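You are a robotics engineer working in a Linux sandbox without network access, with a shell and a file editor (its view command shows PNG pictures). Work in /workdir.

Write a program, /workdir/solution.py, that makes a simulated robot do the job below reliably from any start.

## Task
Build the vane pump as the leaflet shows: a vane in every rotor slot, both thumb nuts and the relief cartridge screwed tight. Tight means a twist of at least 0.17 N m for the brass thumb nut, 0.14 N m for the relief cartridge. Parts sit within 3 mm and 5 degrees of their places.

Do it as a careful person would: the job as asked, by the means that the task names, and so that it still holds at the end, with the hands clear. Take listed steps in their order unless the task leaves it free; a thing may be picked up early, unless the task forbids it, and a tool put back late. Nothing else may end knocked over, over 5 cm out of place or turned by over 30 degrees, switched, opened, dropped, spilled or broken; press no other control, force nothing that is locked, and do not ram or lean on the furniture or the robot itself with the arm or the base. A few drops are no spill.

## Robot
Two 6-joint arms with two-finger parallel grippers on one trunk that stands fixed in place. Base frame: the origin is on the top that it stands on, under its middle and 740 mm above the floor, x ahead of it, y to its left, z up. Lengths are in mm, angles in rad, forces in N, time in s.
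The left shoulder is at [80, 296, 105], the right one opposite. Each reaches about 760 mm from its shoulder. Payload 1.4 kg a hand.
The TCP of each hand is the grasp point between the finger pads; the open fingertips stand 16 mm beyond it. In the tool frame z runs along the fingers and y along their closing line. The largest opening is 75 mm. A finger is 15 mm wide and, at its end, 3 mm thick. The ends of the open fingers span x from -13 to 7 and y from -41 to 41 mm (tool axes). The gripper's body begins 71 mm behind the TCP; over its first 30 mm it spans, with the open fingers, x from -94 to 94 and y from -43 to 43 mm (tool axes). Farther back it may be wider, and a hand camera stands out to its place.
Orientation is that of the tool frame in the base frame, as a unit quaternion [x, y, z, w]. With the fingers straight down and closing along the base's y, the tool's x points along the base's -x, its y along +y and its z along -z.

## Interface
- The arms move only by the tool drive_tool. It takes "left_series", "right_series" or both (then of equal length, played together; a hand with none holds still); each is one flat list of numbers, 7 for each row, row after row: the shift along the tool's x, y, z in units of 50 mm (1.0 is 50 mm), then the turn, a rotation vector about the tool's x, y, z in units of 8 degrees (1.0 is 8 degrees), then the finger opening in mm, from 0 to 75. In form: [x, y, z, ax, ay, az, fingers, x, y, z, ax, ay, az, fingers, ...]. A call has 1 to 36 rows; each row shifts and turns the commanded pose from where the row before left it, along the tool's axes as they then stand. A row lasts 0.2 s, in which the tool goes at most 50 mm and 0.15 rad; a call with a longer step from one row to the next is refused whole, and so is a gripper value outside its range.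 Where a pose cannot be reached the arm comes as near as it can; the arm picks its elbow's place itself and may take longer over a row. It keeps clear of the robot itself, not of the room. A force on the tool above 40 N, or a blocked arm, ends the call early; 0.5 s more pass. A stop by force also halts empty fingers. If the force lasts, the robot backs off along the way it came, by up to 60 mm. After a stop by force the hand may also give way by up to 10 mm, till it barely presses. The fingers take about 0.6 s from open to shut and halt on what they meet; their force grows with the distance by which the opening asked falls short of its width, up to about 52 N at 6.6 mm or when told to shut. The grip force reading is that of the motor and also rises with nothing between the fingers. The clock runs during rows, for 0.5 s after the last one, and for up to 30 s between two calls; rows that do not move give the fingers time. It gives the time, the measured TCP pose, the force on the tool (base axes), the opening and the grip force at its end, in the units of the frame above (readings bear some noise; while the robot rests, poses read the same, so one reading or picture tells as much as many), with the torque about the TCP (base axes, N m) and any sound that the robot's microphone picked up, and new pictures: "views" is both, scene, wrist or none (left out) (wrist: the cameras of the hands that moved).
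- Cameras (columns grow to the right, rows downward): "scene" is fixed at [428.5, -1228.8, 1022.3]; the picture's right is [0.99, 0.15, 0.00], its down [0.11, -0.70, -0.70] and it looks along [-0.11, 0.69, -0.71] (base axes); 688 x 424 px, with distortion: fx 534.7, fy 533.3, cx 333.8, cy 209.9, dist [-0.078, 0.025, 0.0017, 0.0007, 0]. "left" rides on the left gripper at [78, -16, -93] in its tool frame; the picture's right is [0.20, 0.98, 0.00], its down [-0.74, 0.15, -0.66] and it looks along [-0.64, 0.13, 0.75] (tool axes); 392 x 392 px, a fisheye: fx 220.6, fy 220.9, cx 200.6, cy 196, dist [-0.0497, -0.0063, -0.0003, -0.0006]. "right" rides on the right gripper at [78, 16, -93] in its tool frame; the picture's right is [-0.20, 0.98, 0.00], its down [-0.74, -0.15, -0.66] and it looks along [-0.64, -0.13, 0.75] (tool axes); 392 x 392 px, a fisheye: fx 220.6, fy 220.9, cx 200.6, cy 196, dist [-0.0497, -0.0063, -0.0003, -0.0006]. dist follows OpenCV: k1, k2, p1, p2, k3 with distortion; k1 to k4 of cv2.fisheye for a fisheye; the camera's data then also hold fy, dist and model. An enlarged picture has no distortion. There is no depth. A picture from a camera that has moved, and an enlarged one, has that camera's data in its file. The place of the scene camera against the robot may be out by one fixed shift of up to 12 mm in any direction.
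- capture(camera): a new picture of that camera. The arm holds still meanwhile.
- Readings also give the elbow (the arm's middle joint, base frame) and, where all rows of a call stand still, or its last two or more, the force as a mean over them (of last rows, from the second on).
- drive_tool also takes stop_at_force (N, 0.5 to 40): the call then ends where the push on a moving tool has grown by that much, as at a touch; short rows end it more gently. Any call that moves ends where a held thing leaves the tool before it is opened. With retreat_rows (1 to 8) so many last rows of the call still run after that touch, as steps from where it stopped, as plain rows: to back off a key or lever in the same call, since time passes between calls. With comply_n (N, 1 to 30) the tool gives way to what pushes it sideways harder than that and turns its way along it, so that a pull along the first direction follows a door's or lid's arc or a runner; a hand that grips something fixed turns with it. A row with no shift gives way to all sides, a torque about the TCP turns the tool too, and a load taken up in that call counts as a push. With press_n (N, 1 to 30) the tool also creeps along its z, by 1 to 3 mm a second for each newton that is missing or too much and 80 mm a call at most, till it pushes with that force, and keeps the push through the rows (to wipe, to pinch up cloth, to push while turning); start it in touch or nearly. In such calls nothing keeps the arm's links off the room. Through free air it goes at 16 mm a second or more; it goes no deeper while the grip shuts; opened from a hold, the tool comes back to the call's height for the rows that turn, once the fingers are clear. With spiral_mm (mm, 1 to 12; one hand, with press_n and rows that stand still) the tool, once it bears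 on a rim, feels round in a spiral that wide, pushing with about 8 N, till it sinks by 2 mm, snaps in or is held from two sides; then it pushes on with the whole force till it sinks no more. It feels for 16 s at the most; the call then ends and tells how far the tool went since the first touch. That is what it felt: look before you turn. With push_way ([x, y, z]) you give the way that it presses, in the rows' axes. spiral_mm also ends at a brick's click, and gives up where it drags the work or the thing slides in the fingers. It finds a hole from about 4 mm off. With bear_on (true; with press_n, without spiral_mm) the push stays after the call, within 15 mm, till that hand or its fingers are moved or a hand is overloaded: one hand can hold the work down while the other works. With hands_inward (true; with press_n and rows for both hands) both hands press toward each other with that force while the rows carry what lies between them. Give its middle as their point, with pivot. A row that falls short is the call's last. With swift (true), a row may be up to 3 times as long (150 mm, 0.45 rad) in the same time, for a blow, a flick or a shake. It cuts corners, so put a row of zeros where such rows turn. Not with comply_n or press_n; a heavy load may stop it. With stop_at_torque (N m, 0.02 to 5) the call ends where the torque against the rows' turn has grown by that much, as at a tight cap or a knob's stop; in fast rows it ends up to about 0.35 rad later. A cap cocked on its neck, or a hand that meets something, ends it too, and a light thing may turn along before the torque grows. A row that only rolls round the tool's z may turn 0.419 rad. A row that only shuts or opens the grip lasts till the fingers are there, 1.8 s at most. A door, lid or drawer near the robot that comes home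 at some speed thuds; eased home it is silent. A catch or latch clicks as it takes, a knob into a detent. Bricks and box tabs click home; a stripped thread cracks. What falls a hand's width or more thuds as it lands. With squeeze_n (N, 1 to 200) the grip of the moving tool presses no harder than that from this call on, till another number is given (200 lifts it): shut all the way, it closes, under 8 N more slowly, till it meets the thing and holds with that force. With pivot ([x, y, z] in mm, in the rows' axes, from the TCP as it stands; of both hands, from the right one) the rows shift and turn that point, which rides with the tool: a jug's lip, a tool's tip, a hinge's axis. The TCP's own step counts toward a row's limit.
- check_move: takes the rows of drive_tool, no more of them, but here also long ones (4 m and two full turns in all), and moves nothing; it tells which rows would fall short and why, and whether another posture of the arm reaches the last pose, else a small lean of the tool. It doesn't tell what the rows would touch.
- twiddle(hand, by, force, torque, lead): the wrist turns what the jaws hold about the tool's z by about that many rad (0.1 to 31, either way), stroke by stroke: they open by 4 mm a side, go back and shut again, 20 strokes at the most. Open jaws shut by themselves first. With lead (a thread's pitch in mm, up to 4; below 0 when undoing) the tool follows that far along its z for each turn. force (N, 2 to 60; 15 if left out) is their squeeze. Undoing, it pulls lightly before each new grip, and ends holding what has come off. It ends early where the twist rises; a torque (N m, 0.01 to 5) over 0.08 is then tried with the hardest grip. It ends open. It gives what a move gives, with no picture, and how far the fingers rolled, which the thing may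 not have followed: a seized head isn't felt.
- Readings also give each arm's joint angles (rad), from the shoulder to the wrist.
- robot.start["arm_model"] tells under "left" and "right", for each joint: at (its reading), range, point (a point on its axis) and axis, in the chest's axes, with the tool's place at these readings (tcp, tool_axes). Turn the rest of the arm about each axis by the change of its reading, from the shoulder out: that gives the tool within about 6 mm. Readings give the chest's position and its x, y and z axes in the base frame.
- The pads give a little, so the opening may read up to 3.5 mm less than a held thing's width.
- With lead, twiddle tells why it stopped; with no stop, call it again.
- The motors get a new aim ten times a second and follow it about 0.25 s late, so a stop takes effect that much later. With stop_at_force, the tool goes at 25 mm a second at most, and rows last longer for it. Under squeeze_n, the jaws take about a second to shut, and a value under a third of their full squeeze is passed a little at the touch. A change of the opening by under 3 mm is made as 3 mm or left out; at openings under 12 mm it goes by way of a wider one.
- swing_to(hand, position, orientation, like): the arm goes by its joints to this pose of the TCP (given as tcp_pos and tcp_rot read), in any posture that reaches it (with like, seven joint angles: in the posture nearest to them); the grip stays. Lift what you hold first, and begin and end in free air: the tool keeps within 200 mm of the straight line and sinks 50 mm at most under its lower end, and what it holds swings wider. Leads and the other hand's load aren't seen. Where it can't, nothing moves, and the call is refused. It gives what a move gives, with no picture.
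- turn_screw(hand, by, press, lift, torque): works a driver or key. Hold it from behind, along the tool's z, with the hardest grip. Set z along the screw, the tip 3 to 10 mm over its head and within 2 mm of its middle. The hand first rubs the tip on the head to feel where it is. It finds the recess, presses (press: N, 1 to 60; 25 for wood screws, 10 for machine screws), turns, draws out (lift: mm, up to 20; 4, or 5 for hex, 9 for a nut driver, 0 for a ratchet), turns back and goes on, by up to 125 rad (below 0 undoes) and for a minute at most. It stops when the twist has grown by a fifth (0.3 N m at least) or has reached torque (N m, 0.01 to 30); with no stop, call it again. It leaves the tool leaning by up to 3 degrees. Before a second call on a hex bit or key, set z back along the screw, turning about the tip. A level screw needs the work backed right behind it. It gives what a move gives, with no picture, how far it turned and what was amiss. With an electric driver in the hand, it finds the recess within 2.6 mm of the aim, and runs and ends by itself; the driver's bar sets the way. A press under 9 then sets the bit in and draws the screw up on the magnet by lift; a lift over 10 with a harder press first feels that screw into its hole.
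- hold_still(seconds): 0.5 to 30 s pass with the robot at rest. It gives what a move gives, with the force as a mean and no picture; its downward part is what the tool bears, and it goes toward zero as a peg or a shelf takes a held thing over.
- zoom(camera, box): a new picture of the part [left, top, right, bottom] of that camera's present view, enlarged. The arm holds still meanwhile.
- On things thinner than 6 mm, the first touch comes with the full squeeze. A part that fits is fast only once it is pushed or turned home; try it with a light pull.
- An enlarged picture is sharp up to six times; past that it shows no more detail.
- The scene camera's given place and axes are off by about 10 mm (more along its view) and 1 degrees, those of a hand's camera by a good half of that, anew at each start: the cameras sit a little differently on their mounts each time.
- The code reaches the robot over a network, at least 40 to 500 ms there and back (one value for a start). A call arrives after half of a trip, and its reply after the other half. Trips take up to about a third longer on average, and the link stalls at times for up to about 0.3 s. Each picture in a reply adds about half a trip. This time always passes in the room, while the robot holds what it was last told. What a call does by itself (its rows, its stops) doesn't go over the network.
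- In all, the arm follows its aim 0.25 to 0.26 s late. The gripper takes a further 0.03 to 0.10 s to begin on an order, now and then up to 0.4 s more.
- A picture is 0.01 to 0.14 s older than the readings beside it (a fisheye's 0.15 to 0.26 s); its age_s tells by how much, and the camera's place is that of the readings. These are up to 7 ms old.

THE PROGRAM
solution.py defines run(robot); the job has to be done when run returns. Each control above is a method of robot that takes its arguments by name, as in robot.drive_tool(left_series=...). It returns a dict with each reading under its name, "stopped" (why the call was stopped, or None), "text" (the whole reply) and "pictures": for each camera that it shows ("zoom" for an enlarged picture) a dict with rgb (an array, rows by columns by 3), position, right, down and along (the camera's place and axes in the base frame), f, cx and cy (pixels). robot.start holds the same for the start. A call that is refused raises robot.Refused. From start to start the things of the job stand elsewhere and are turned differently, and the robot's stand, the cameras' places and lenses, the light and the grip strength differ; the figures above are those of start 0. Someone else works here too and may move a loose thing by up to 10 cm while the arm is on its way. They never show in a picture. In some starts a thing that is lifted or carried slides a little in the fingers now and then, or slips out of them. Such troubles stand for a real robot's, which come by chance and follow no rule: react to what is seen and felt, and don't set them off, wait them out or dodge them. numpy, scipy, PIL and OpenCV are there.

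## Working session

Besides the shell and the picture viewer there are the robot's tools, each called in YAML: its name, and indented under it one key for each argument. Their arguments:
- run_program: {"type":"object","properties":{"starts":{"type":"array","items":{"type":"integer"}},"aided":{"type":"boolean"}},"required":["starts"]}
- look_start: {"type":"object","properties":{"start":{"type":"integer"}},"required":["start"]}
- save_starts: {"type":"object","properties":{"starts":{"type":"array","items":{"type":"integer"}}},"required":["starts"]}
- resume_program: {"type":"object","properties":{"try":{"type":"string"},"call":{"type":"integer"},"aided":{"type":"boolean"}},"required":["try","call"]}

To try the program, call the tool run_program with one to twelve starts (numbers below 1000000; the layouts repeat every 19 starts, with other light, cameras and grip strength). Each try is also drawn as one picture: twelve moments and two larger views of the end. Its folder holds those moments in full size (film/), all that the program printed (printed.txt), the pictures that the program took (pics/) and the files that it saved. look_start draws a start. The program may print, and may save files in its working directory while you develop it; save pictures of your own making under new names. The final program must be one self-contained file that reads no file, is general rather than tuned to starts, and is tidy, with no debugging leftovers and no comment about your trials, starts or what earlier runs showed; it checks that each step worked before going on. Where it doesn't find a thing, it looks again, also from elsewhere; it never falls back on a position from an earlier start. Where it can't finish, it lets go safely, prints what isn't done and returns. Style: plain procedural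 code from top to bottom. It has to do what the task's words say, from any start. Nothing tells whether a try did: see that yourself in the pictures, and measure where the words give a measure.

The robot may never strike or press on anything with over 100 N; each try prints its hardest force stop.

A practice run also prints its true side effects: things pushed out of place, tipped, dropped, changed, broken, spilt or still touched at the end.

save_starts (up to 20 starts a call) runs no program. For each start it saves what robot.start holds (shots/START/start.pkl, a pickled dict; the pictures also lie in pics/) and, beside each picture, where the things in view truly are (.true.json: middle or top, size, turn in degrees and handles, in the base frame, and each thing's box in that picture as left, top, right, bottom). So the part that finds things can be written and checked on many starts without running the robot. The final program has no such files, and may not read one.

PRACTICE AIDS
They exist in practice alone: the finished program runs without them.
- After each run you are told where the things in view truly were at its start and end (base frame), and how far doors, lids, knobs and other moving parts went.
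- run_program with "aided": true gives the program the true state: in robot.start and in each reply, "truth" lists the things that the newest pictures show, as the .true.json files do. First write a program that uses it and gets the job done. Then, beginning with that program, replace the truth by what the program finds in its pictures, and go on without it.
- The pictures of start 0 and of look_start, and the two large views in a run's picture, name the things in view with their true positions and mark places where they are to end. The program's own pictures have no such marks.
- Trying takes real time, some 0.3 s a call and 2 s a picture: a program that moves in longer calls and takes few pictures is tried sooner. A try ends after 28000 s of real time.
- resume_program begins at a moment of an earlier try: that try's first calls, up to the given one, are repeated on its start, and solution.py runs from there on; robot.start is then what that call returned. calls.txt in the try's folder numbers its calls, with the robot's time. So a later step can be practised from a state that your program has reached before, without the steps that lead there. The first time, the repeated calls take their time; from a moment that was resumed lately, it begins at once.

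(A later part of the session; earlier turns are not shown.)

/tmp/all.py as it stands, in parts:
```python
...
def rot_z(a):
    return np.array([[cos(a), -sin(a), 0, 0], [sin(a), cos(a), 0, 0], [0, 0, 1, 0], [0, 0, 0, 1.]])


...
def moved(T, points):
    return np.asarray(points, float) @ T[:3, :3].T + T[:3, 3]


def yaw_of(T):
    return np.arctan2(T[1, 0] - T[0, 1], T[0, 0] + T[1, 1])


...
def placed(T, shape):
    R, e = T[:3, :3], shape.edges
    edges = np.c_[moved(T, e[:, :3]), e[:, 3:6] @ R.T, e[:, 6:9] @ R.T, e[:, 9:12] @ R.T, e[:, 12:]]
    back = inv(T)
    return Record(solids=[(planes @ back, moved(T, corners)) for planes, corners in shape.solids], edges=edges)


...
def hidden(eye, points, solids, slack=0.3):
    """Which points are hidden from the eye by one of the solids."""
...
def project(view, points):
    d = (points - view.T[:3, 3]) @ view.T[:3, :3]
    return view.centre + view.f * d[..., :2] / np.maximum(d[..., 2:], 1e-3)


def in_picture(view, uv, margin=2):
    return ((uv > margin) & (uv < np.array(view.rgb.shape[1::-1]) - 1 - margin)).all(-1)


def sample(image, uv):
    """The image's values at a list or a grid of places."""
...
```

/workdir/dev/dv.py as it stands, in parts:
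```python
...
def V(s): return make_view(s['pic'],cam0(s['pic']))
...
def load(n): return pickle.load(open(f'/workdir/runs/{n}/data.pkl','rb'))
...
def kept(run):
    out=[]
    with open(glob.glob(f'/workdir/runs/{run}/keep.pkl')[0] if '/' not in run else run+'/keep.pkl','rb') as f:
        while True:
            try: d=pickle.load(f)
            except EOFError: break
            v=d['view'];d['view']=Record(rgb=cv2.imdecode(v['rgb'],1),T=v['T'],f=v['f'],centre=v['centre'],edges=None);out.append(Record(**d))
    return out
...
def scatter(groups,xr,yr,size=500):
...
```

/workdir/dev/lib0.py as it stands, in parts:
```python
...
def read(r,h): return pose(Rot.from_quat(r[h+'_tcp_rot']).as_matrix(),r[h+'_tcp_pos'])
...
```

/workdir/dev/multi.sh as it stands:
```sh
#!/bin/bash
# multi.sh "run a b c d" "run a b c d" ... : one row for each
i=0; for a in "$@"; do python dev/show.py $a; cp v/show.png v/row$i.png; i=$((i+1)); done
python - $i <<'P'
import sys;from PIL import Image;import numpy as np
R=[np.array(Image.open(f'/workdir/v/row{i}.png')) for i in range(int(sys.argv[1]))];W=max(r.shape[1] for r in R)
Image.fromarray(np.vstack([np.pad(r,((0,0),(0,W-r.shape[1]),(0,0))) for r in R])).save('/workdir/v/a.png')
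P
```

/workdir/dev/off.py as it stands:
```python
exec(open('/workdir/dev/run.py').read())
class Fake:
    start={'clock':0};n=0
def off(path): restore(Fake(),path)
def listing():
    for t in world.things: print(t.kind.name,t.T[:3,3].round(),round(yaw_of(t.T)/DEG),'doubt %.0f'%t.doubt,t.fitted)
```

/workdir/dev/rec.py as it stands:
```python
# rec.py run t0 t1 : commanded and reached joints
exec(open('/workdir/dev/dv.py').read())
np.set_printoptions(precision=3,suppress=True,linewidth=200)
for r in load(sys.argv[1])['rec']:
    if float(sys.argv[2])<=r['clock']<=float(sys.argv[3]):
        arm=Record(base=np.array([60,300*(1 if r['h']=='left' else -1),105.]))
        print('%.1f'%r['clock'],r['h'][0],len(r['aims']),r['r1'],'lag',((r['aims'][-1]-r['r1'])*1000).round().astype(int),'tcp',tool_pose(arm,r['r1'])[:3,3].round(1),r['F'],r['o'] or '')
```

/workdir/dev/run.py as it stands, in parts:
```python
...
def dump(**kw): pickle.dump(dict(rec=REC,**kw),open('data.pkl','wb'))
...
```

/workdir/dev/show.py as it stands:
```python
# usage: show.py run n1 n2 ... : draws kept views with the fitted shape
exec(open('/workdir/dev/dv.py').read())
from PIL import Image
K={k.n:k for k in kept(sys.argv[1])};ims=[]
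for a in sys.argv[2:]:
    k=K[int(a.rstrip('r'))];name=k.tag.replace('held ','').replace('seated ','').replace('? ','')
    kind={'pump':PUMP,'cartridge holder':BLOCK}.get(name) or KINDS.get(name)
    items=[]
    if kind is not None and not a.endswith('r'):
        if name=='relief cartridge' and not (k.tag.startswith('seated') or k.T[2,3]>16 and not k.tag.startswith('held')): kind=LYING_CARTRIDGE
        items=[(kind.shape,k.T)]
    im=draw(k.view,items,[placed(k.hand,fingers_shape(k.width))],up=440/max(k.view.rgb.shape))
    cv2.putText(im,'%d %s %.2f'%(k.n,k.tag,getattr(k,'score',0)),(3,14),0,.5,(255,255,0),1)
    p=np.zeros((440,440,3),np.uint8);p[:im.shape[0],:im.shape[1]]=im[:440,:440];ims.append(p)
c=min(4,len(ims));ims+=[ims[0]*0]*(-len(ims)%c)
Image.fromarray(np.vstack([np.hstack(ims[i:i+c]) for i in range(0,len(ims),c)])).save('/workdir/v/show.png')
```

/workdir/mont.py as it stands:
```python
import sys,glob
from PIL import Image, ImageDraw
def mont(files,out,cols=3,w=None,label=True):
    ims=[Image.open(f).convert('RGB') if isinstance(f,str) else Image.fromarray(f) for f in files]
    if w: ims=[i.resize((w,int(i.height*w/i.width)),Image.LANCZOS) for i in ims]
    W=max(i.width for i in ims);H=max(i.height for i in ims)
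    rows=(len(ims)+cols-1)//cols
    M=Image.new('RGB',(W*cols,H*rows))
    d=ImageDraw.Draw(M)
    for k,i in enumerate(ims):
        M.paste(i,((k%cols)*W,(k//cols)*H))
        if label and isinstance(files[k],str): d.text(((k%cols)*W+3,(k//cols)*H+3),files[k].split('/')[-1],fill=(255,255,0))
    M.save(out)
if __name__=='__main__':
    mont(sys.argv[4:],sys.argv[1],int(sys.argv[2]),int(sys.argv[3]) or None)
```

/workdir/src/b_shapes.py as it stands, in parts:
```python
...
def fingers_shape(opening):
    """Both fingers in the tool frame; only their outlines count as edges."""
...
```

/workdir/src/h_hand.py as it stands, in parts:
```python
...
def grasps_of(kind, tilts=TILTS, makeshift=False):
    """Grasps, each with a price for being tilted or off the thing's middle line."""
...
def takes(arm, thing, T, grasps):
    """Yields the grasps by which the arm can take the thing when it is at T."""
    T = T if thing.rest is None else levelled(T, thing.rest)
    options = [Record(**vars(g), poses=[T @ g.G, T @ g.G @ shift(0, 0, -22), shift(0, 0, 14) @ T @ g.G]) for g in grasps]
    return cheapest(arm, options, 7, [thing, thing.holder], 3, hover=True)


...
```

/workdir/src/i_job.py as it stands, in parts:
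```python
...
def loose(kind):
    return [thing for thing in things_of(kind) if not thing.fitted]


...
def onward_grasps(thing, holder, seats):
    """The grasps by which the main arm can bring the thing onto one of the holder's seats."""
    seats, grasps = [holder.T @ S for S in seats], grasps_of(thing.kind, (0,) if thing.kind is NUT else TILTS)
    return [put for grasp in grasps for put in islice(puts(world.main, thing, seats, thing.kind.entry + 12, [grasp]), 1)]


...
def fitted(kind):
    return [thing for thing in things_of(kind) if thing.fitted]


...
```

View /workdir/v/a.png

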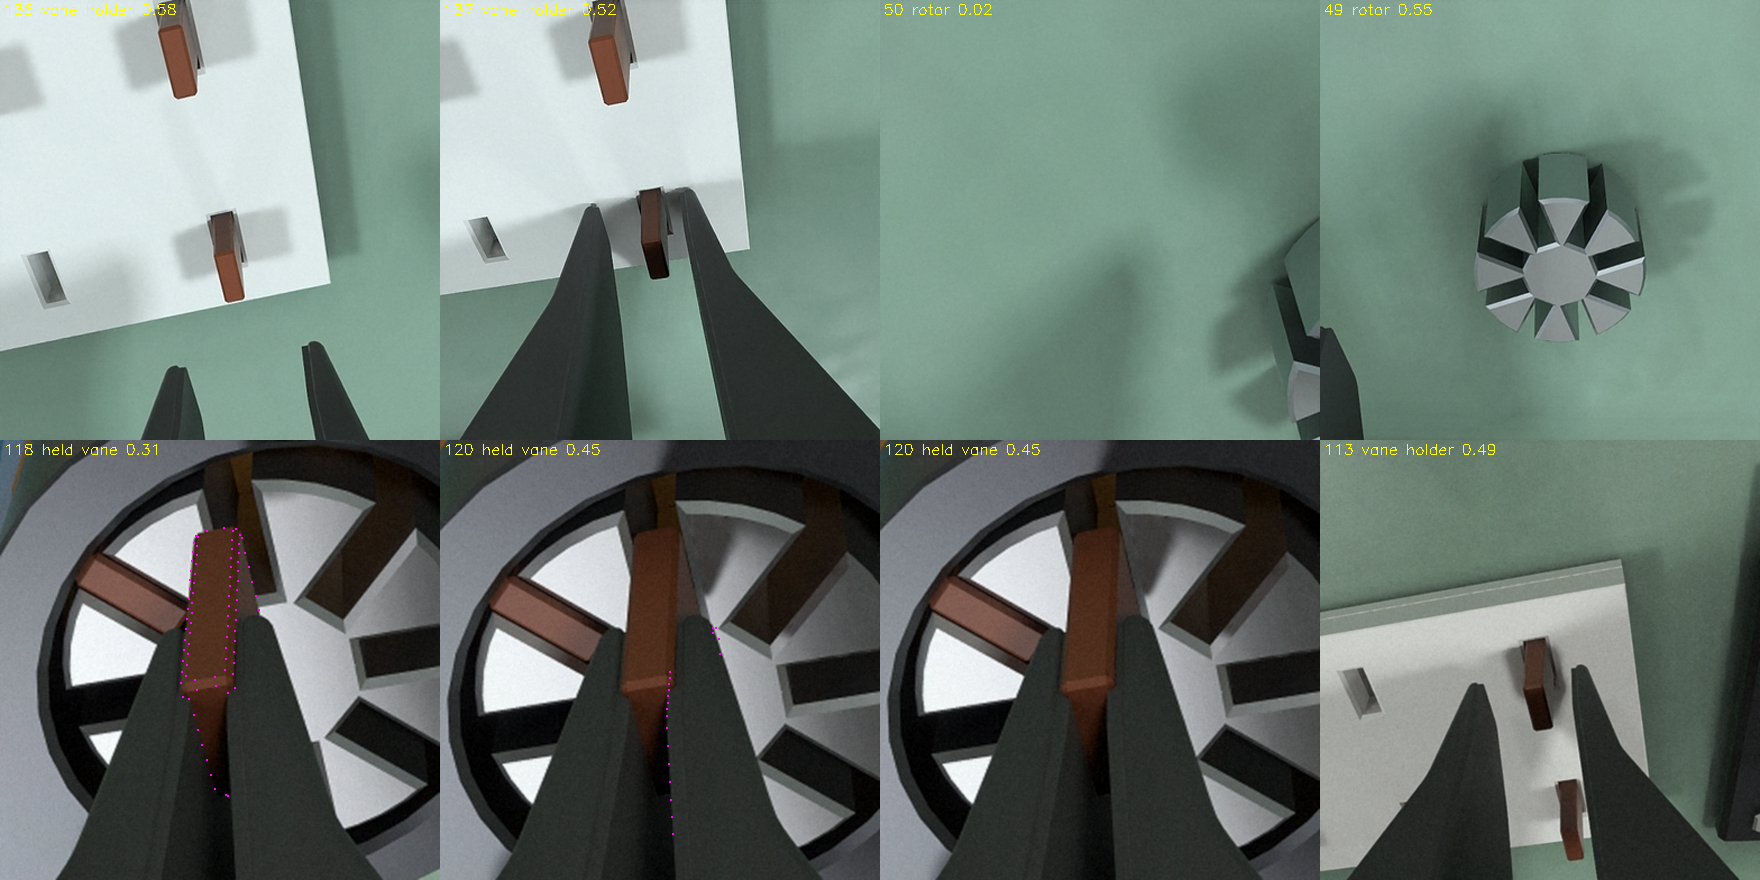

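```bash
cd /workdir; cat > dev/t51.py <<'E'
exec(open('/workdir/dev/dv.py').read())
from PIL import Image
P=list(product((-4, -2, 0, 2, 4), (-0.7, 0, 0.7), (23.5,)))
G={0:[],1:[],2:[],3:[]}
def col(view,T):
    uv=project(view,moved(T,P))
    if not in_picture(view,uv).all(): return None
    return np.median(sample(view.rgb,uv).astype(float),axis=0)
for run in sorted(glob.glob('runs/029_*')+glob.glob('runs/028_*')):
    if '65' in run[-2:] or '66' in run[-2:]: lim=640 if '65' in run[-2:] else 500
    else: lim=1e9
    for k in kept(run):
        if k.clock>lim: continue
        vanes=[T for n,T,d in k.things if n=='vane']
        fing=placed(k.hand,fingers_shape(k.width)).solids
        if k.tag=='vane holder' and k.score>.3 and len(vanes)==8:
            for S in IN_POCKET:
                T=k.T@S
                if hidden(k.view.T[:3,3],moved(T,P),fing).any(): continue
                c=col(k.view,T)
                if c is not None: G[int(any(norm((V-T)[:3,3])<10 for V in vanes))].append((*c,int(run[-2:]),k.n))
        if k.tag=='rotor' and k.score>.3 and k.T[2,3]>45 and len(vanes)==8 and k.width>10:
            for S in IN_SLOT:
                T=k.T@S
                if hidden(k.view.T[:3,3],moved(T,P),fing).any(): continue
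                c=col(k.view,T)
                if c is not None: G[2+int(any(norm((V-T)[:2,3])<5 and V[2,3]<70 for V in vanes))].append((*c,int(run[-2:]),k.n))
pickle.dump(G,open('/tmp/G.pkl','wb'))
E
python dev/t51.py; cat > dev/t52.py <<'E'
exec(open('/workdir/dev/dv.py').read())
from PIL import Image
G={k:np.array(v) for k,v in pickle.load(open('/tmp/G.pkl','rb')).items()}
print({k:len(v) for k,v in G.items()})
f=lambda a:(np.log((a[:,0]+4)/(a[:,1]+4)),np.log((a[:,2]+4)/(a[:,1]+4)))
Image.fromarray(np.hstack([scatter([(*f(G[a]),(0,0,255)),(*f(G[a+1]),(255,0,0))],(-.5,1.),(-1,.5),600) for a in (0,2)])).save('v/a.png')
E
python dev/t52.py; grep -v "? \|wide\|CHECKP\|held\|lined\|#.*rotor" runs/029_start66/log.txt | sed -n '/STEP 5 /,$p' | cut -c1-165 | head -60
```

```text
{0: 324, 1: 484, 2: 317, 3: 368}
 270.9 STEP 5 fit_vane [1]
 276.1 #73 vane holder r f360 score 0.51 len 1938 [-1.91 -0.41 -1.3   0.38  0.15  0.83]
 276.1 #74 relief cartridge r f1295 score 0.41 len 1090 [  1.35   0.41  -0.32 -12.65  -0.31   0.63]
 278.3 #75 vane holder r f399 score 0.53 len 2110 [-0.12 -0.13 -0.02 -0.08  0.06  0.15]
 278.3 red -3.0
 281.8 #76 vane holder r f416 score 0.50 len 2922 [0.97 0.53 0.04 0.08 0.07 0.49]
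 281.8 plan vane tilt 0.0 [ 0.39 -0.14  2.32  0.96 -0.   -0.16] [ 0.78  0.48  1.41  1.27  0.   -0.01]
 307.2 #77 vane holder r f761 score 0.49 len 2175 [ 0.01 -1.99 -0.28 -0.15 -0.18 -0.73]
 310.2 #78 vane holder r f604 score 0.46 len 2029 [0.61 1.21 0.1  0.17 0.09 0.23]
 310.2 red 10.0
 313.6 picked vane miss 0.4 [ 0.36 -0.31  0.1   0.    0.   -0.  ] width 2.6 59.5
 328.9 dipped [-0.3   0.12 19.46 -0.01 -0.01  0.01] entry 24.0 [-2.0, -2.2, -0.2]
 330.3 lowered [ 0.44  0.13 12.44 -0.01 -0.03  0.01] [-1.5, -1.5, 0.6]
 333.8 #87 seated vane r f1462 score 1.00 len 0 [-0.  0.  0.  0. -0.  0.]
 333.8 STEP 6 fit_vane [2]
 333.8 plan vane tilt 0.0 [-0.15 -0.08  2.27  0.96 -0.01  0.37] [ 0.77  0.36  1.56  1.22  0.   -0.01]
 355.3 #88 vane holder r f772 score 0.50 len 2471 [-1.62  0.16 -0.52  0.38  0.12 -0.03]
 358.8 #89 vane holder r f601 score 0.46 len 2462 [ 0.04 -0.01 -0.05 -0.09  0.06  0.2 ]
 358.8 red 10.0
 362.2 picked vane miss 1.0 [-0.41 -0.11 -0.17  0.   -0.01  0.  ] width 2.9 60.3
 378.1 dipped [ 0.47 -0.02 19.48  0.01 -0.01  0.  ] entry 24.0 [-1.9, -2.4, 0.0]
 379.5 lowered [ 1.13  0.01 13.52  0.01 -0.03  0.  ] [-2.1, -2.4, 0.3]
 383.0 #96 seated vane r f1462 score 1.00 len 0 [ 0.   -0.    0.49 -0.   -0.   -0.  ]
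 383.0 STEP 7 fit_vane [3]
 383.0 plan vane tilt 10.000000000000028 [ 0.2   0.05  2.2   1.08 -0.01  0.02] [ 1.04  0.32  1.66  1.22 -0.16  1.3 ]
 403.0 #97 vane holder r f751 score 0.51 len 2314 [ 0.68  0.09 -0.09  0.05  0.08 -0.19]
 406.2 #98 vane holder r f638 score 0.46 len 2246 [ 0.09  1.12  0.35  0.06  0.05 -0.08]
 406.2 red 11.0
 407.9 picked vane miss 0.4 [ 0.09 -0.11  0.12  0.   -0.    0.  ] width 2.6 59.9
 434.0 dipped [ 0.21 -0.73 19.36 -0.02  0.   -0.  ] entry 24.0 [-1.0, -4.0, 0.8]
 435.4 lowered [ 0.47 -1.52 12.71 -0.04 -0.   -0.  ] [-0.8, -3.1, 0.0]
 438.6 #109 seated vane r f1462 score 1.00 len 0 [-0.  0.  0.  0. -0. -0.]
 438.6 STEP 8 fit_vane [4]
 438.6 plan vane tilt 10.000000000000028 [-0.16 -0.05  2.29  1.07 -0.07  0.38] [ 0.95  0.27  1.71  1.19 -0.17  1.4 ]
 459.5 #110 vane holder r f753 score 0.53 len 2657 [-1.87 -1.52 -0.9  -0.47 -0.22  0.39]
 462.7 #111 vane holder r f639 score 0.52 len 2388 [ 0.47  1.2   0.37  0.07  0.03 -0.1 ]
 462.7 red 14.0
 465.1 picked vane miss 0.7 [ 0.26 -0.38 -0.77  0.01 -0.01 -0.01] width 2.6 60.1
 485.9 dipped [ 0.09 -0.9  18.08 -0.02 -0.01 -0.01] entry 24.0 [-1.7, -3.1, 1.0]
 487.3 lowered [-0.07 -1.06 13.97 -0.03 -0.01 -0.01] [0.0, -1.1, 0.8]
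 490.8 #122 seated vane r f1462 score 1.00 len 0 [-0.   -0.    0.67  0.   -0.   -0.  ]
 490.8 STEP 9 fit_vane [5]
 490.8 plan vane tilt 10.000000000000028 [ 0.04  0.05  2.19  1.08 -0.04  0.19] [ 0.66  0.46  1.47  1.36  0.11 -0.67]
 507.1 #123 vane holder r f756 score 0.52 len 2041 [ 0.51 -0.49 -0.63  0.52  0.06  0.11]
 510.1 #124 vane holder r f640 score 0.48 len 2071 [ 0.45  0.85  0.9   0.02  0.   -0.02]
 510.1 red 12.0
 512.7 picked vane miss 0.9 [ 0.14 -0.86 -0.24 -0.   -0.   -0.01] width 2.6 60.1
 531.3 dipped [ 0.62  0.69 18.39  0.01 -0.01 -0.01] entry 24.0 [-2.8, -1.4, 0.2]
 532.7 lowered [ 0.95  0.79 14.01  0.02 -0.02 -0.01] [-2.2, -2.7, 0.4]
 536.2 #133 seated vane r f1462 score 1.00 len 0 [ 0.  0.  0. -0.  0. -0.]
 536.2 STEP 10 fit_vane [6]
 546.8 relay vane right tilt 28.0 4 [ 0.05  0.24  2.14  1.26 -0.09  0.16] [ 218.14 -229.02    3.36]
 554.3 #134 vane holder r f733 score 0.50 len 2300 [-0.75 -0.23 -0.52 -0.32  0.13  0.1 ]
 557.4 #135 vane holder r f624 score 0.54 len 1996 [ 0.61 -1.27 -0.55 -0.56 -0.09 -0.  ]
 560.8 picked vane miss 0.8 [-0.86  0.3   0.14  0.   -0.    0.01] width 2.6 59.6
 565.7 #138 vane holder r f399 score 0.58 len 2267 [ 0.89  0.39  0.37  0.18 -0.25  0.16]
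 571.6 #140 vane holder r f360 score 0.57 len 2283 [ 0.08  0.28  0.37  0.11  0.16 -0.21]
 573.5 dipped [ 6.46  0.73  6.64 -0.   -0.04  0.  ] entry 8 [-2.0, -0.9, 3.7]
 574.8 #142 vane holder r f372 score 0.58 len 2292 [ 0.11 -0.66 -0.83 -0.16 -0.22  0.16]
 578.4 #144 vane holder r f361 score 0.57 len 2341 [ 0.39  0.78  0.48  0.1   0.11 -0.15]
```

View /workdir/v/a.png

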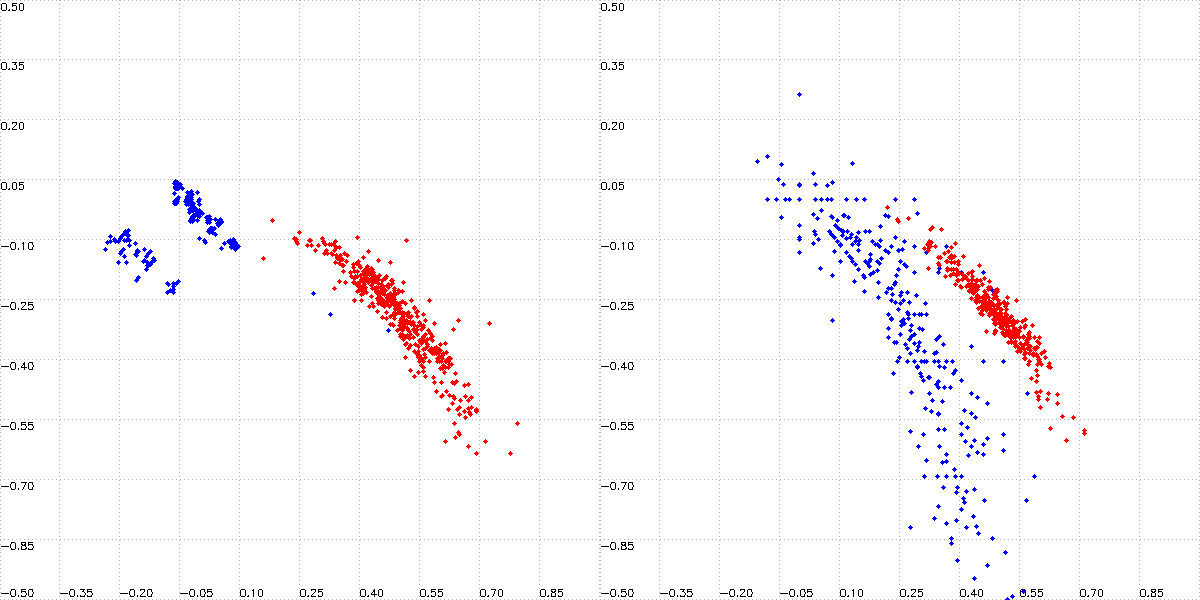

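```bash
cd /workdir; cat > dev/t53.py <<'E'
exec(open('/workdir/dev/off.py').read())
G={k:np.array(v) for k,v in pickle.load(open('/tmp/G.pkl','rb')).items()}
for k in (2,3): print(k,np.percentile(G[k][:,:3]@[1,-2,1],[0,1,3,10,50,90,97,99,100]))
off('029_start66/ck_s5.pkl')
permitted=lambda *a:True
off('029_start66/ck_s6.pkl')
arm=world.main;rotor=fitted(ROTOR)[0];vanes=loose(VANE)
name=lambda G:'%d%s'%(round(np.arctan2(G[2,0],-G[2,2])/DEG),'+-'[G[1,1]<0])
for S in IN_SLOT:
    print('slot',round(yaw_of(rotor.T@S)/DEG),sorted({round(np.arctan2(p.G[2,0],-p.G[2,2])/DEG) for p in onward_grasps(vanes[0],rotor,[S,S@rot_z(PI)])}))
for v in vanes:
    print('vane',v.T[:3,3].round(),sorted({round(np.arctan2(p.G[2,0],-p.G[2,2])/DEG) for p in takes(arm,v,v.T,grasps_of(VANE))}))
E
python dev/t53.py
```

```text
2 [-7.   -5.   -3.   -1.4   1.    4.    5.52  8.68 45.  ]
3 [17.   20.67 23.01 27.   34.   44.   49.   50.33 55.  ]
 270.9 restored 0 270.9
 333.8 restored 0 333.8
slot -1 [-44, -40, -35, -28, -20, -10, 0]
slot 44 [-44, -40, -35, -28, -20, -10, 0]
slot 89 [-44, -40, -35, -28, -20, -10, 0]
slot 134 [-44, -40, -35, -28, -20, -10, 0, 10, 20, 28, 35, 40, 44]
slot 179 [-44, -40, -35, -28, -20, -10, 0, 28, 35, 40, 44]
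slot -136 [-44, -40, -35, -28, -20, -10, 0]
slot -91 [-44, -40, -35, -28, -20, -10, 0, 40, 44]
slot -46 [-40, -35, -28, -20, -10, 0, 10, 20, 28, 35, 40, 44]
vane [ 245. -345.    4.] [-10, 0, 10, 20, 28, 35]
vane [ 206. -354.    4.] [10, 20, 28, 35, 40, 44]
vane [ 236. -306.    4.] [10, 20, 28]
vane [ 197. -315.    4.] [28]
vane [ 227. -267.    3.] [10, 20, 28]
vane [ 188. -276.    4.] []
vane [ 180. -237.    4.] [20, 28]
```

```bash
cd /workdir; r=60; grep -v "? \|wide\|CHECKP" runs/029_start$r/log.txt | sed -n '/STEP 16 /,$p' | cut -c1-165 | head -60; grep "STEP" runs/029_start60/log.txt | awk '{printf "%s ", $1}'
```

```text
2309.7 STEP 16 fit_cartridge []
2317.5 #229 relief cartridge r f809 score 0.14 len 1213 [34.93  2.37  4.11  3.93 -0.32  2.23]
2317.5 TROUBLE the relief cartridge is not where it was
2317.5     approach:41 < fetch:92 < fit_part:154 < fit_cartridge:147 < attempt:49
2341.6 #233 relief cartridge r f872 score 0.46 len 1503 [ 0.68  0.57  1.24  3.72 -0.12 -0.37]
2349.6 relay relief cartridge right tilt 35.00000000000003 31 [-0.06  0.91  0.99  0.64  0.11  0.15] [252.84 -70.19  12.09]
2462.0 #234 relief cartridge r f1216 score 0.57 len 2708 [0.46 0.5  0.43 4.19 0.04 0.2 ]
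2466.6 #235 relief cartridge r f1121 score 0.56 len 2913 [-0.22  0.29  0.3   4.15  0.05  0.05]
2478.2 picked relief cartridge miss 0.5 [-0.44  0.32 -0.3   0.01  0.    0.01] width 28.8 55.9
2481.6 #236 held relief cartridge r f1070 score 0.56 len 2732 [ 0.18 -0.06 -0.09 -1.45 -0.07 -0.25]
2487.9 TROUBLE the relief cartridge has slipped out
2487.9     sight_held:267 < set_down:228 < relay:79 < fetch:97 < fit_part:154 < fit_cartridge:147 < attempt:49
2556.0 #248 pump l f496 score 0.48 len 2617 [ 2.63 -2.49  7.89 -0.45 -0.98  0.07]
2563.1 #249 pump l f475 score 0.48 len 3960 [ 0.72  1.92  0.07  0.28 -0.08 -0.01]
2573.8 #250 pump l f475 score 0.43 len 3990 [-0.43 -1.81  1.7  -0.04  0.    0.34]
2579.3 #251 pump l f431 score 0.52 len 3199 [ 0.38 -0.44 -2.2  -0.08 -0.12 -0.19]
2586.1 #252 pump l f448 score 0.48 len 4113 [-1.21  1.57  0.54  0.01 -0.08 -0.01]
2599.7 #253 pump l f451 score 0.45 len 4014 [-1.09 -1.15 -0.57  0.04  0.12  0.15]
2654.4 TROUBLE the relief cartridge is nowhere to be seen
2654.4     look_for:26 < fit_cartridge:147 < attempt:49
2702.8 Traceback (most recent call last):
  File "<string>", line 75, in run
  File "/workdir/src/k_run.py", line 82, in run
    while to_do and attempt(*to_do[0][1:]):
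                    ~~~~~~~^^^^^^^^^^^^^^^
  File "<string>", line 84, in attempt
  File "/workdir/src/k_run.py", line 49, in attempt
    step(*arguments)
    ~~~~^^^^^^^^^^^^
  File "/workdir/src/j_screw.py", line 147, in fit_cartridge
    fit_part(look_for(CARTRIDGE)[0], world.pump, seats)
             ~~~~~~~~^^^^^^^^^^^
  File "/workdir/src/i_job.py", line 22, in look_for
    survey(arm, [kind])
    ~~~~~~^^^^^^^^^^^^^
  File "/workdir/src/g_find.py", line 152, in survey
    spot_things(arm)
    ~~~~~~~~~~~^^^^^
  File "/workdir/src/g_find.py", line 129, in spot_things
    ~~~~^^^^^^^^^^^^^^^^^^^^^^^^^^^^^^^^^^^^^^^^^^^^^^^^^^^^^^^^^^^^^^^^^^^^^^
  File "<string>", line 100, in note
<run_path>.Abort: dev abort

2702.8 cpu 169.869421149
0.0 20.3 117.8 233.6 324.1 443.0 618.2 743.7 856.2 959.8 1046.1 1167.2 1291.7 1355.7 1480.7 1867.0 2309.7 
```

```bash
cd /workdir; for r in 61 67; do echo "=== $r"; grep -v "? \|wide\|CHECKP" runs/029_start$r/log.txt | grep -B5 -A7 TROUBLE | cut -c1-185; done
```

```text
=== 61
 150.7 #28 port plate r f518 score 0.56 len 2178 [ 2.44  1.99  4.2   0.13 -0.45 -0.02]
 150.7 plan port plate tilt 0.0 [1.18 0.67 1.34 1.13 0.01 0.99] [ 0.27  0.14  1.93  1.07 -0.   -1.06]
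 157.9 #29 port plate r f579 score 0.52 len 3064 [ 0.61  1.59  0.13  0.05  0.26 -0.01]
 161.7 #30 port plate r f554 score 0.53 len 3343 [ 0.77 -0.21 -0.01  0.   -0.21  0.28]
 170.0 picked port plate miss 0.7 [ 0.46  0.12  0.11 -0.    0.01 -0.  ] width 59.2 57.3
 175.1 TROUBLE the right arm was stopped: stopped in row 1 (right hand): the held thing left the tool; the commanded pose is now the measured one
 175.1     send:143 < send:34 < follow:192 < line:223 < pick:109 < fetch:96 < fit_part:154 < stack:171 < attempt:49
 225.6 #33 port plate r f529 score 0.57 len 2143 [ 0.4   0.94  0.42  0.46 -0.35 -0.13]
 225.6 plan port plate tilt 0.0 [ 0.98  0.52  1.6   1.03  0.01 -1.95] [ 0.27  0.14  1.93  1.07 -0.   -1.06]
 235.3 #34 port plate r f573 score 0.55 len 3048 [-1.5  -0.25  0.11  0.06 -0.19  0.14]
 239.0 #35 port plate r f543 score 0.53 len 3364 [ 1.22 -0.06  0.3  -0.23 -0.21  0.08]
 243.7 picked port plate miss 0.3 [ 0.21 -0.15 -0.41  0.   -0.    0.  ] width 59.2 56.7
 247.0 #36 held port plate r f527 score 0.58 len 3170 [-0.54  0.06 -0.5   0.07  0.15 -0.31]
 251.8 #37 held port plate r f529 score 0.57 len 3193 [-0.01 -0.   -0.03 -0.01  0.02  0.  ]
 251.8 #38 pump r f375 score 0.56 len 2819 [-0.27  0.89 -0.57 -0.17  0.13  0.  ]
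 257.5 TROUBLE the right arm was stopped: stopped in row 3 (right hand): the held thing left the tool; the commanded pose is now the measured one
 257.5     send:143 < send:34 < follow:192 < line:223 < line_up:170 < offer:189 < insert:205 < fit_part:161 < stack:171 < attempt:49
 266.5 #39 pump r f432 score 0.56 len 3183 [ 1.    0.12 -1.25 -0.18 -0.05  0.19]
 266.5 #40 seated port plate r f593 score 0.49 len 2395 [-0.35  0.01  0.41  0.46  0.06 -0.16]
 266.5 STEP 3 stack ['rotor', 52.0]
 303.7 #41 rotor r f797 score 0.56 len 2899 [-0.86  0.06  2.21  0.63  0.27 -0.22]
 303.7 plan rotor tilt 0.0 [ 0.91  0.11  2.12  0.92  0.01 -0.22] [ 0.3   0.18  1.83  1.14 -0.   -0.71]
 308.9 #42 rotor r f1017 score 0.56 len 4861 [ 0.05  0.01 -0.05 -0.12 -0.08  0.25]
--
 396.6 #58 thumb nut r f629 score 0.36 len 960 [-1.64  1.75 -1.83  0.38 -0.56  0.26]
 396.6 plan cam ring tilt 0.0 [ 0.39  0.91  0.93  1.31 -0.    0.29] [ 0.27  0.13  1.89  1.13  0.   -1.06]
 404.9 #59 cam ring r f546 score 0.57 len 3147 [ 0.47  0.68 -0.66  0.19  0.38  0.27]
 408.8 #60 cam ring r f498 score 0.57 len 3346 [-0.1   0.38  1.    0.11  0.1  -0.19]
 418.4 picked cam ring miss 0.4 [ 0.16 -0.15  0.2   0.01  0.01 -0.  ] width 59.5 57.1
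 423.1 TROUBLE the right arm was stopped: stopped in row 4 (right hand): the held thing left the tool; the commanded pose is now the measured one
 423.1     send:143 < send:34 < follow:192 < line:223 < pick:108 < fetch:96 < fit_part:154 < stack:171 < attempt:49
 474.9 #63 cam ring r f533 score 0.56 len 2296 [-0.93  0.13 -1.46 -0.09  0.29 -0.16]
 474.9 plan cam ring tilt 10.000000000000028 [0.37 0.71 1.25 1.02 0.05 0.3 ] [ 0.37  0.05  1.95  1.07 -0.16 -1.15]
 482.6 #64 cam ring r f564 score 0.52 len 3030 [ 1.44  0.19 -0.07  0.3  -0.01  0.19]
 486.4 #65 cam ring r f533 score 0.56 len 3140 [ 0.19  0.65  0.17 -0.1   0.06  0.03]
 492.3 picked cam ring miss 0.8 [-0.18 -0.59  0.14  0.01 -0.    0.  ] width 59.5 56.5
 495.6 #66 held cam ring r f521 score 0.53 len 2987 [ 0.71 -0.27  0.02  0.04 -0.24 -0.17]
--
1334.3 #169 pump l f454 score 0.43 len 4363 [-0.95 -1.17 -0.42 -0.16 -0.02  0.19]
1344.3 #170 cover l f603 score 0.57 len 1239 [-7.78  1.92 -6.01  0.05  0.67 -0.29]
1344.3 relay cover left tilt 0.0 60 [-0.61 -0.3   2.51  0.95 -0.    0.73] [162.61 -18.09   0.  ]
1366.0 #171 cover l f551 score 0.59 len 1577 [-0.57  0.78 -0.2   0.06 -0.03  0.17]
1369.8 #172 cover l f508 score 0.01 len 1734 [ 2.29  0.38 -0.5  -0.6  -0.59  4.14]
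1369.8 TROUBLE the cover is not where it was
1369.8     sight_or_lose:253 < pick:93 < relay:78 < fetch:97 < fit_part:154 < stack:171 < attempt:49
1431.5 #176 cover r f574 score 0.42 len 1153 [-1.22 -0.73  3.45 -0.88 -0.1  -0.02]
1459.2 #177 cover l f696 score 0.50 len 1450 [ 4.56 -2.23 -3.11  0.42 -0.13 -0.11]
1459.2 relay cover left tilt 0.0 60 [-0.22 -0.08  2.34  0.89  0.    0.33] [162.61 -18.09   0.  ]
1481.0 #178 cover l f541 score 0.48 len 1559 [ 0.74  0.26 -0.48 -0.66 -0.43  0.56]
1484.5 #179 cover l f504 score 0.40 len 1774 [-0.17  0.47  0.26 -0.28  0.05  0.03]
1489.2 picked cover miss 0.9 [ 0.31  0.32  0.71 -0.   -0.    0.01] width 58.9 56.5
=== 67
 268.9 #55 rotor r f838 score 0.58 len 2867 [ 7.21 -6.83  2.77  0.89  0.01 -1.77]
 268.9 plan rotor tilt 0.0 [1.03 0.33 1.83 0.97 0.01 0.2 ] [0.58 0.13 1.88 1.13 0.   0.55]
 273.0 #56 rotor r f1000 score 0.56 len 4939 [ 0.45 -0.49  0.45  0.11 -0.03  0.03]
 276.1 #57 rotor r f931 score 0.59 len 5498 [-1.34 -0.6  -0.42 -0.16  0.12 -0.01]
 281.1 picked rotor miss 1.0 [-0.61 -0.21 -0.48  0.01 -0.    0.01] width 41.2 59.8
 285.9 TROUBLE the right arm was stopped: stopped in row 5 (right hand): the held thing left the tool; the commanded pose is now the measured one
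 285.9     send:143 < send:34 < follow:192 < line:223 < pick:109 < fetch:96 < fit_part:154 < stack:171 < attempt:49
 309.5 #63 rotor r f743 score 0.60 len 1785 [-1.71 -1.11  0.79  0.43 -0.13 -0.27]
 309.5 plan rotor tilt 0.0 [ 0.92  0.34  1.83  0.97  0.01 -0.48] [0.58 0.13 1.88 1.13 0.   0.55]
 314.1 #64 rotor r f992 score 0.57 len 4913 [-0.79 -0.93  0.14 -0.14 -0.17  0.03]
 317.2 #65 rotor r f928 score 0.54 len 5491 [-0.16  0.85  0.03  0.09 -0.09  0.07]
 320.1 picked rotor miss 0.7 [ 0.34 -0.18 -0.52 -0.01 -0.01  0.  ] width 41.2 59.9
 323.1 #66 held rotor r f879 score 0.57 len 5208 [-1.01  0.58 -0.01  0.27  0.11  0.02]
--
 907.0 plan thumb nut tilt 0.0 [ 0.02  0.39  1.78  0.97 -0.    0.95] [ 0.59  0.23  1.64  1.28  0.01 -0.12]
 913.1 #185 thumb nut r f1462 score 0.55 len 2641 [-0.85  1.11 -1.11  0.28  0.24  0.42]
 916.3 #186 thumb nut r f1462 score 0.55 len 3287 [-0.61  0.01 -0.19 -0.    0.09 -0.21]
 922.8 picked thumb nut miss 1.2 [-0.18 -0.35 -1.   -0.   -0.01  0.  ] width 23.2 60.4
 926.0 #187 held thumb nut r f1429 score 0.56 len 2657 [-0.04  0.01  0.39  0.02  0.05 -5.26]
 926.0 TROUBLE the hand has no room to turn the thumb nut
 926.0     stroke_yaws:20 < start_nut:122 < fit_nut:140 < attempt:49
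 932.5 #188 held thumb nut r f1445 score 0.57 len 2705 [ 0.01 -0.   -0.   -0.02 -0.01  0.05]
 936.4 dip 8.889202525063975 4.253996360572579 [-3.1, -0.4, 0.7]
 937.8 dip 4.253996360572579 -1.2345205144627265 [-1.9, -0.1, 0.6]
 939.2 dip -1.2345205144627265 -2.2974199030307787 [-3.7, -0.6, 3.5]
 940.6 dip -2.2974199030307787 -2.7350623973276846 [-5.1, -0.8, 5.7]
 940.6 set down [-3.06  2.76 -2.74  0.02  0.03  0.  ]
```

```bash
cd /workdir; for r in 57 66 60; do awk '{print $2,$3,$4,$5}' runs/029_start$r/calls.txt | grep -o "check_move\|drive_tool\|zoom\|swing_to\|hold_still" | sort | uniq -c | tr '\n' ' '; echo; done; sed -n 2,4p runs/029_start60/calls.txt | cut -c1-200; python dev/rec.py 029_start60 2470 2520;  dev/multi.sh "029_start60 229r 235 236 237r"
```

```text
   1881 check_move     649 drive_tool      51 hold_still      51 swing_to     268 zoom 
   1581 check_move     375 drive_tool      26 hold_still      26 swing_to     228 zoom 
   2066 check_move     619 drive_tool      50 hold_still      50 swing_to     283 zoom 
2 4.0 s drive_tool
3 5.9 s drive_tool
4 6.3 s zoom
2470.5 r 2 [-0.038  0.912  0.988  0.627  0.08   0.099] lag [ -1   4 -26  -5  11 -10] tcp [ 642.7 -313.3   22.6] [-4.4, -0.4, -1.5] 
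2471.8 r 2 [-0.037  0.914  0.974  0.636  0.078  0.112] lag [ -1   1 -15  10   2   9] tcp [ 643.9 -313.7   25.6] [-7.3, 1.5, -2.4] 
2473.1 r 2 [-0.037  0.912  0.996  0.632  0.079  0.101] lag [ -1   5  -4   3   0 -10] tcp [ 639.5 -312.7   19.5] [5.2, -0.8, 2.4] 
2474.4 r 2 [-0.037  0.912  0.995  0.633  0.079  0.112] lag [ -1   2 -32  -2   1   8] tcp [ 639.7 -313.2   19.7] [-4.8, 0.0, -1.2] 
2475.6 r 2 [-0.038  0.913  0.989  0.633  0.08   0.101] lag [  1   2 -29   0   0 -11] tcp [ 641.  -313.3   21.2] [-4.6, 0.6, -1.5] 
2476.9 r 2 [-0.04   0.914  0.98   0.636  0.08   0.113] lag [  1   1 -17  -4   1   7] tcp [ 642.5 -314.9   23.5] [-7.8, 0.7, -0.7] 
2478.2 r 1 [-0.04   0.913  0.982  0.633  0.08   0.113] lag [  2   3 -19   0   1   7] tcp [ 642.7 -315.    23.7] [-2.3, -0.2, 0.4] {'squeeze_n': 200}
2479.9 r 4 [-0.036  0.91   0.922  0.685  0.067  0.104] lag [  9 -25 -12   7 -10 -15] tcp [ 645.5 -314.5   41.2] [-3.7, -0.9, -3.2] 
2481.6 r 4 [-0.049  0.775  1.037  0.716  0.082  0.117] lag [ -7 -32  19   4   7   9] tcp [ 619.2 -319.2   71.8] [5.6, 1.0, -1.0] 
2487.9 r 21 [ 0.711 -0.087  2.255  0.597  0.444  0.762] lag [  7   4  13 -20  12   5] tcp [251.8 -76.7  47.4] [0.5, -1.7, 1.9] 
2495.0 r 6 [ 0.712 -0.127  2.15   0.738  0.445  0.77 ] lag [  6 -18 -24  16  11   5] tcp [252.4 -76.   81.7] [0.9, -0.8, -3.6] 
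2498.4 r 10 [ 1.003 -0.274  1.84   1.41  -0.056 -0.16 ] lag [  6  -4 -30  20 -11 -10] tcp [ 164.3 -141.   176. ] [1.6, -0.8, -4.3] 
2505.1 r 16 [-0.276 -0.426  1.815  1.421 -0.036 -0.045] lag [-10  -5 -22   7  11   8] tcp [ 229.7 -352.3  207.2] [1.0, 1.5, -4.2] 
2509.0 r 11 [ 0.526 -0.396  1.801  1.415 -0.017 -0.057] lag [  6   3  -8 -13  -8  -9] tcp [ 219.5 -207.7  206.2] [0.2, -1.7, -1.4] 
2513.1 r 11 [ 1.325 -0.425  1.825  1.41  -0.042 -0.044] lag [  7  -5   2  -9 -10   6] tcp [ 108.3 -127.6  204.9] [1.5, 1.3, 2.0] 
```

View /workdir/v/a.png

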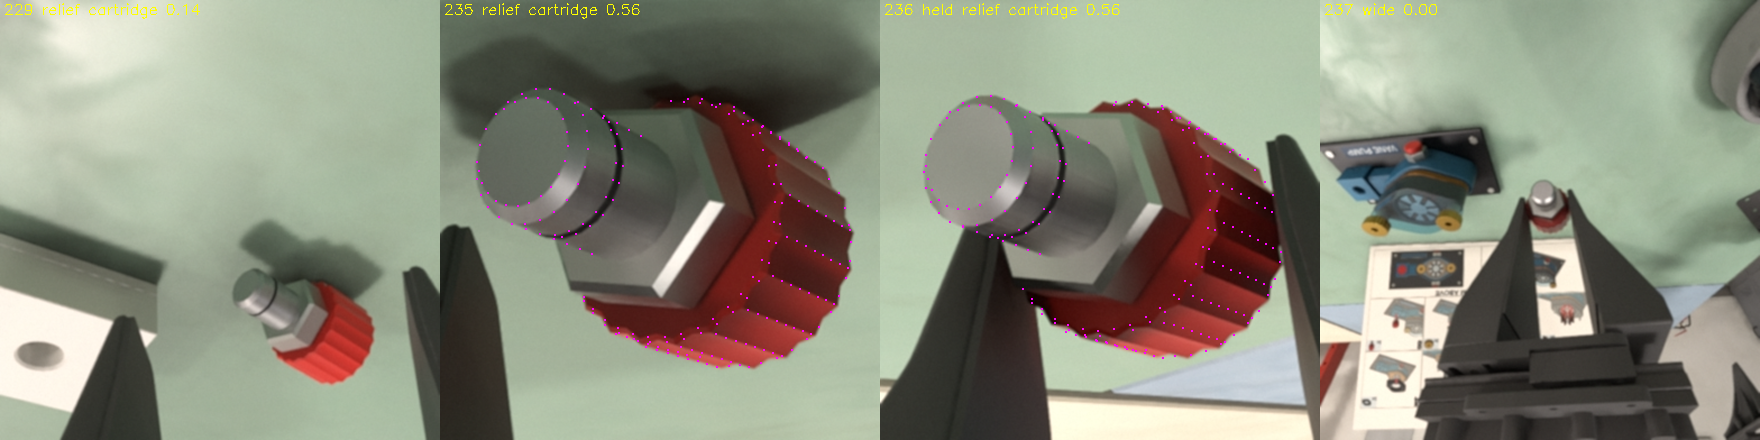

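```bash
cd /workdir; for r in 64 70 74 60; do echo "=== $r"; grep -v "? \|wide\|CHECKP" runs/029_start$r/log.txt | grep -B4 -A3 "TROUBLE the [fr]\|TROUBLE a place\|TROUBLE the vane" | grep -v "relief cartridge has\|nowhere" | cut -c1-165 | head -40; done
```

```text
=== 64
 595.3 #152 cover r f953 score 0.60 len 1202 [-7.22 -4.07  5.57  1.24  0.6   2.52]
 595.3 plan cover tilt 0.0 [ 1.4   0.79  1.13  1.21  0.02 -1.07] [ 0.28  0.08  1.86  1.2  -0.   -1.27]
 607.7 #153 cover r f536 score 0.65 len 1544 [ 1.48 -0.62  1.1  -0.23 -0.17 -0.58]
 610.2 #154 cover r f559 score 0.56 len 1834 [-0.07 -1.08 -0.37 -0.34 -0.03  0.19]
 620.1 TROUBLE the fingers did not get round the cover
 620.1     pick:97 < fetch:96 < fit_part:154 < stack:171 < attempt:49
 625.5 plan cover tilt 19.99999999999997 [ 1.27  0.93  0.97  1.39  0.33 -1.12] [ 0.07  0.15  1.89  1.22  0.33 -1.23]
 637.9 #155 cover r f573 score 0.79 len 1503 [-2.36  1.4   0.9   0.52 -0.17 -0.12]
--
1327.8 relay relief cartridge right tilt 40.0 31 [-0.37  1.04  0.78  0.67  0.27  0.34] [210.   -40.19  12.09]
1342.0 #223 relief cartridge r f1272 score 0.58 len 2649 [ 1.43 -0.94  0.91  4.67 -0.   -0.03]
1345.0 #224 relief cartridge r f1272 score 0.59 len 2959 [ -0.49   0.87   0.28 -13.24  -0.01   0.06]
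1351.7 picked relief cartridge miss 1.2 [ 1.71  0.61 -1.5  -0.    0.01  0.01] width 24.1 55.1
1351.7 TROUBLE the fingers did not close on the relief cartridge
1351.7     pick:103 < relay:78 < fetch:97 < fit_part:154 < fit_cartridge:147 < attempt:49
1360.4 #225 relief cartridge r f819 score 0.54 len 1188 [  0.38   1.93  -0.09   4.67  -0.9  -21.86]
1360.4 #226 cartridge holder r f481 score 0.77 len 1107 [-2.39  6.2  -0.86 -0.09 -0.03  0.69]
=== 70
1271.4 STEP 15 fit_nut [40.0]
1278.7 #206 thumb nut r f875 score 0.39 len 1140 [  2.35   5.23   0.26  -0.01   0.21 -14.94]
1278.7 #207 cartridge holder r f446 score 0.80 len 927 [-0.25  3.22 -1.05 -0.17  0.04 -0.18]
1286.6 relay thumb nut right tilt 10.000000000000028 25 [-0.    1.    0.8   1.3   0.17 -1.86] [162.61 -18.09   0.  ]
1323.6 TROUBLE the right arm fell short
1323.6     travel:209 < pick:85 < relay:78 < fetch:97 < start_nut:119 < fit_nut:140 < attempt:49
1337.2 relay thumb nut right tilt 19.99999999999997 25 [0.13 0.89 0.95 0.95 0.04 0.1 ] [162.61 -18.09   0.  ]
1371.2 #208 thumb nut r f1462 score 0.47 len 2264 [ 0.37  0.92 -0.43 -0.03 -0.11 -0.19]
=== 74
1191.5 #193 seated thumb nut r f1462 score 0.53 len 2797 [ -0.03  -0.52   0.65   0.03  -0.05 -10.59]
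1191.5 STEP 15 fit_nut [40.0]
1198.3 relay thumb nut right tilt 10.000000000000028 25 [ 0.13  1.02  0.77  1.32 -0.17  1.79] [162.61 -18.09   0.  ]
1230.4 #194 thumb nut r f1462 score 0.52 len 2297 [  0.02   3.57   0.39   0.11   0.29 -14.39]
1230.4 TROUBLE a place is beyond the reach of the right arm
1230.4     line:222 < pick:91 < relay:78 < fetch:97 < start_nut:119 < fit_nut:140 < attempt:49
1245.8 relay thumb nut right tilt 10.000000000000028 25 [-0.14  0.98  0.84  1.28  0.17 -1.86] [162.61 -18.09   0.  ]
1276.8 #195 thumb nut r f1462 score 0.52 len 2277 [  0.25  -1.58  -0.54  -0.28  -0.1  -14.89]
1280.3 #196 thumb nut r f1462 score 0.50 len 2969 [-1.33  0.35 -0.65  0.07 -0.15  0.1 ]
1291.2 TROUBLE the fingers did not get round the thumb nut
1291.2     pick:97 < relay:78 < fetch:97 < start_nut:119 < fit_nut:140 < attempt:49
1304.5 relay thumb nut right tilt 19.99999999999997 25 [ 0.    0.87  1.    0.93 -0.06 -0.15] [112.09  -4.56   0.  ]
1335.7 #197 thumb nut r f1462 score 0.54 len 2473 [-6.77  0.19  1.35  0.02  0.12 -2.82]
=== 60
1046.1 plan vane tilt 19.99999999999997 [-0.31  0.83  0.99  1.05  0.22  0.7 ] [ 0.42 -0.04  2.02  0.84 -0.14 -0.4 ]
1081.1 #119 vane holder r f721 score 0.47 len 2160 [-1.86 -0.08  0.14  0.09  0.34 -0.17]
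1085.4 #120 vane holder r f575 score 0.47 len 1941 [ 1.03 -0.83  0.16 -0.07 -0.26  0.16]
1085.4 red 6.0
1085.4 TROUBLE the vane is not where it was
1085.4     sight_or_lose:253 < pick:93 < fetch:96 < fit_part:154 < fit_vane:200 < attempt:49
1122.3 #121 vane holder r f367 score 0.62 len 1999 [-1.67  0.88 -0.73 -0.1  -0.08  0.17]
1122.3 plan vane tilt 19.99999999999997 [-0.43  0.85  0.95  1.1   0.25  0.82] [ 0.41 -0.04  2.02  0.84  0.13  0.35]
--
1167.2 plan vane tilt 19.99999999999997 [-0.37  1.03  0.64  1.22  0.24  0.75] [ 0.42 -0.03  2.01  0.85 -0.13 -0.4 ]
1194.9 #131 vane holder r f703 score 0.49 len 1732 [ 0.58  0.67 -0.24  0.5  -0.17  0.15]
1199.3 #132 vane holder r f568 score 0.49 len 1634 [ 0.48 -0.54  0.69 -0.2  -0.04  0.18]
1199.3 red 8.0
1199.3 TROUBLE the vane is not where it was
1199.3     sight_or_lose:253 < pick:93 < fetch:96 < fit_part:154 < fit_vane:200 < attempt:49
1210.1 #133 vane holder r f368 score 0.66 len 1822 [-2.15  0.75 -0.27 -0.04  0.02  0.27]
1212.6 #134 vane holder r f431 score 0.65 len 2176 [-0.3   0.53 -0.42 -0.06  0.1  -0.29]
--
2309.7 #227 pump r f314 score 0.57 len 3285 [ 0.23  0.98 -0.68  0.19 -0.02  0.08]
2309.7 #228 seated thumb nut r f1462 score 0.54 len 2788 [-0.02 -0.05  0.45  0.14 -0.1   8.42]
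2309.7 STEP 16 fit_cartridge []
2317.5 #229 relief cartridge r f809 score 0.14 len 1213 [34.93  2.37  4.11  3.93 -0.32  2.23]
2317.5 TROUBLE the relief cartridge is not where it was
2317.5     approach:41 < fetch:92 < fit_part:154 < fit_cartridge:147 < attempt:49
2341.6 #233 relief cartridge r f872 score 0.46 len 1503 [ 0.68  0.57  1.24  3.72 -0.12 -0.37]
2349.6 relay relief cartridge right tilt 35.00000000000003 31 [-0.06  0.91  0.99  0.64  0.11  0.15] [252.84 -70.19  12.09]
2462.0 #234 relief cartridge r f1216 score 0.57 len 2708 [0.46 0.5  0.43 4.19 0.04 0.2 ]
2466.6 #235 relief cartridge r f1121 score 0.56 len 2913 [-0.22  0.29  0.3   4.15  0.05  0.05]
2478.2 picked relief cartridge miss 0.5 [-0.44  0.32 -0.3   0.01  0.    0.01] width 28.8 55.9
2481.6 #236 held relief cartridge r f1070 score 0.56 len 2732 [ 0.18 -0.06 -0.09 -1.45 -0.07 -0.25]
2487.9     sight_held:267 < set_down:228 < relay:79 < fetch:97 < fit_part:154 < fit_cartridge:147 < attempt:49
2556.0 #248 pump l f496 score 0.48 len 2617 [ 2.63 -2.49  7.89 -0.45 -0.98  0.07]
2563.1 #249 pump l f475 score 0.48 len 3960 [ 0.72  1.92  0.07  0.28 -0.08 -0.01]
2573.8 #250 pump l f475 score 0.43 len 3990 [-0.43 -1.81  1.7  -0.04  0.    0.34]
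2579.3 #251 pump l f431 score 0.52 len 3199 [ 0.38 -0.44 -2.2  -0.08 -0.12 -0.19]
2586.1 #252 pump l f448 score 0.48 len 4113 [-1.21  1.57  0.54  0.01 -0.08 -0.01]
2599.7 #253 pump l f451 score 0.45 len 4014 [-1.09 -1.15 -0.57  0.04  0.12  0.15]
2654.4     look_for:26 < fit_cartridge:147 < attempt:49
2702.8 Traceback (most recent call last):
  File "<string>", line 75, in run
```

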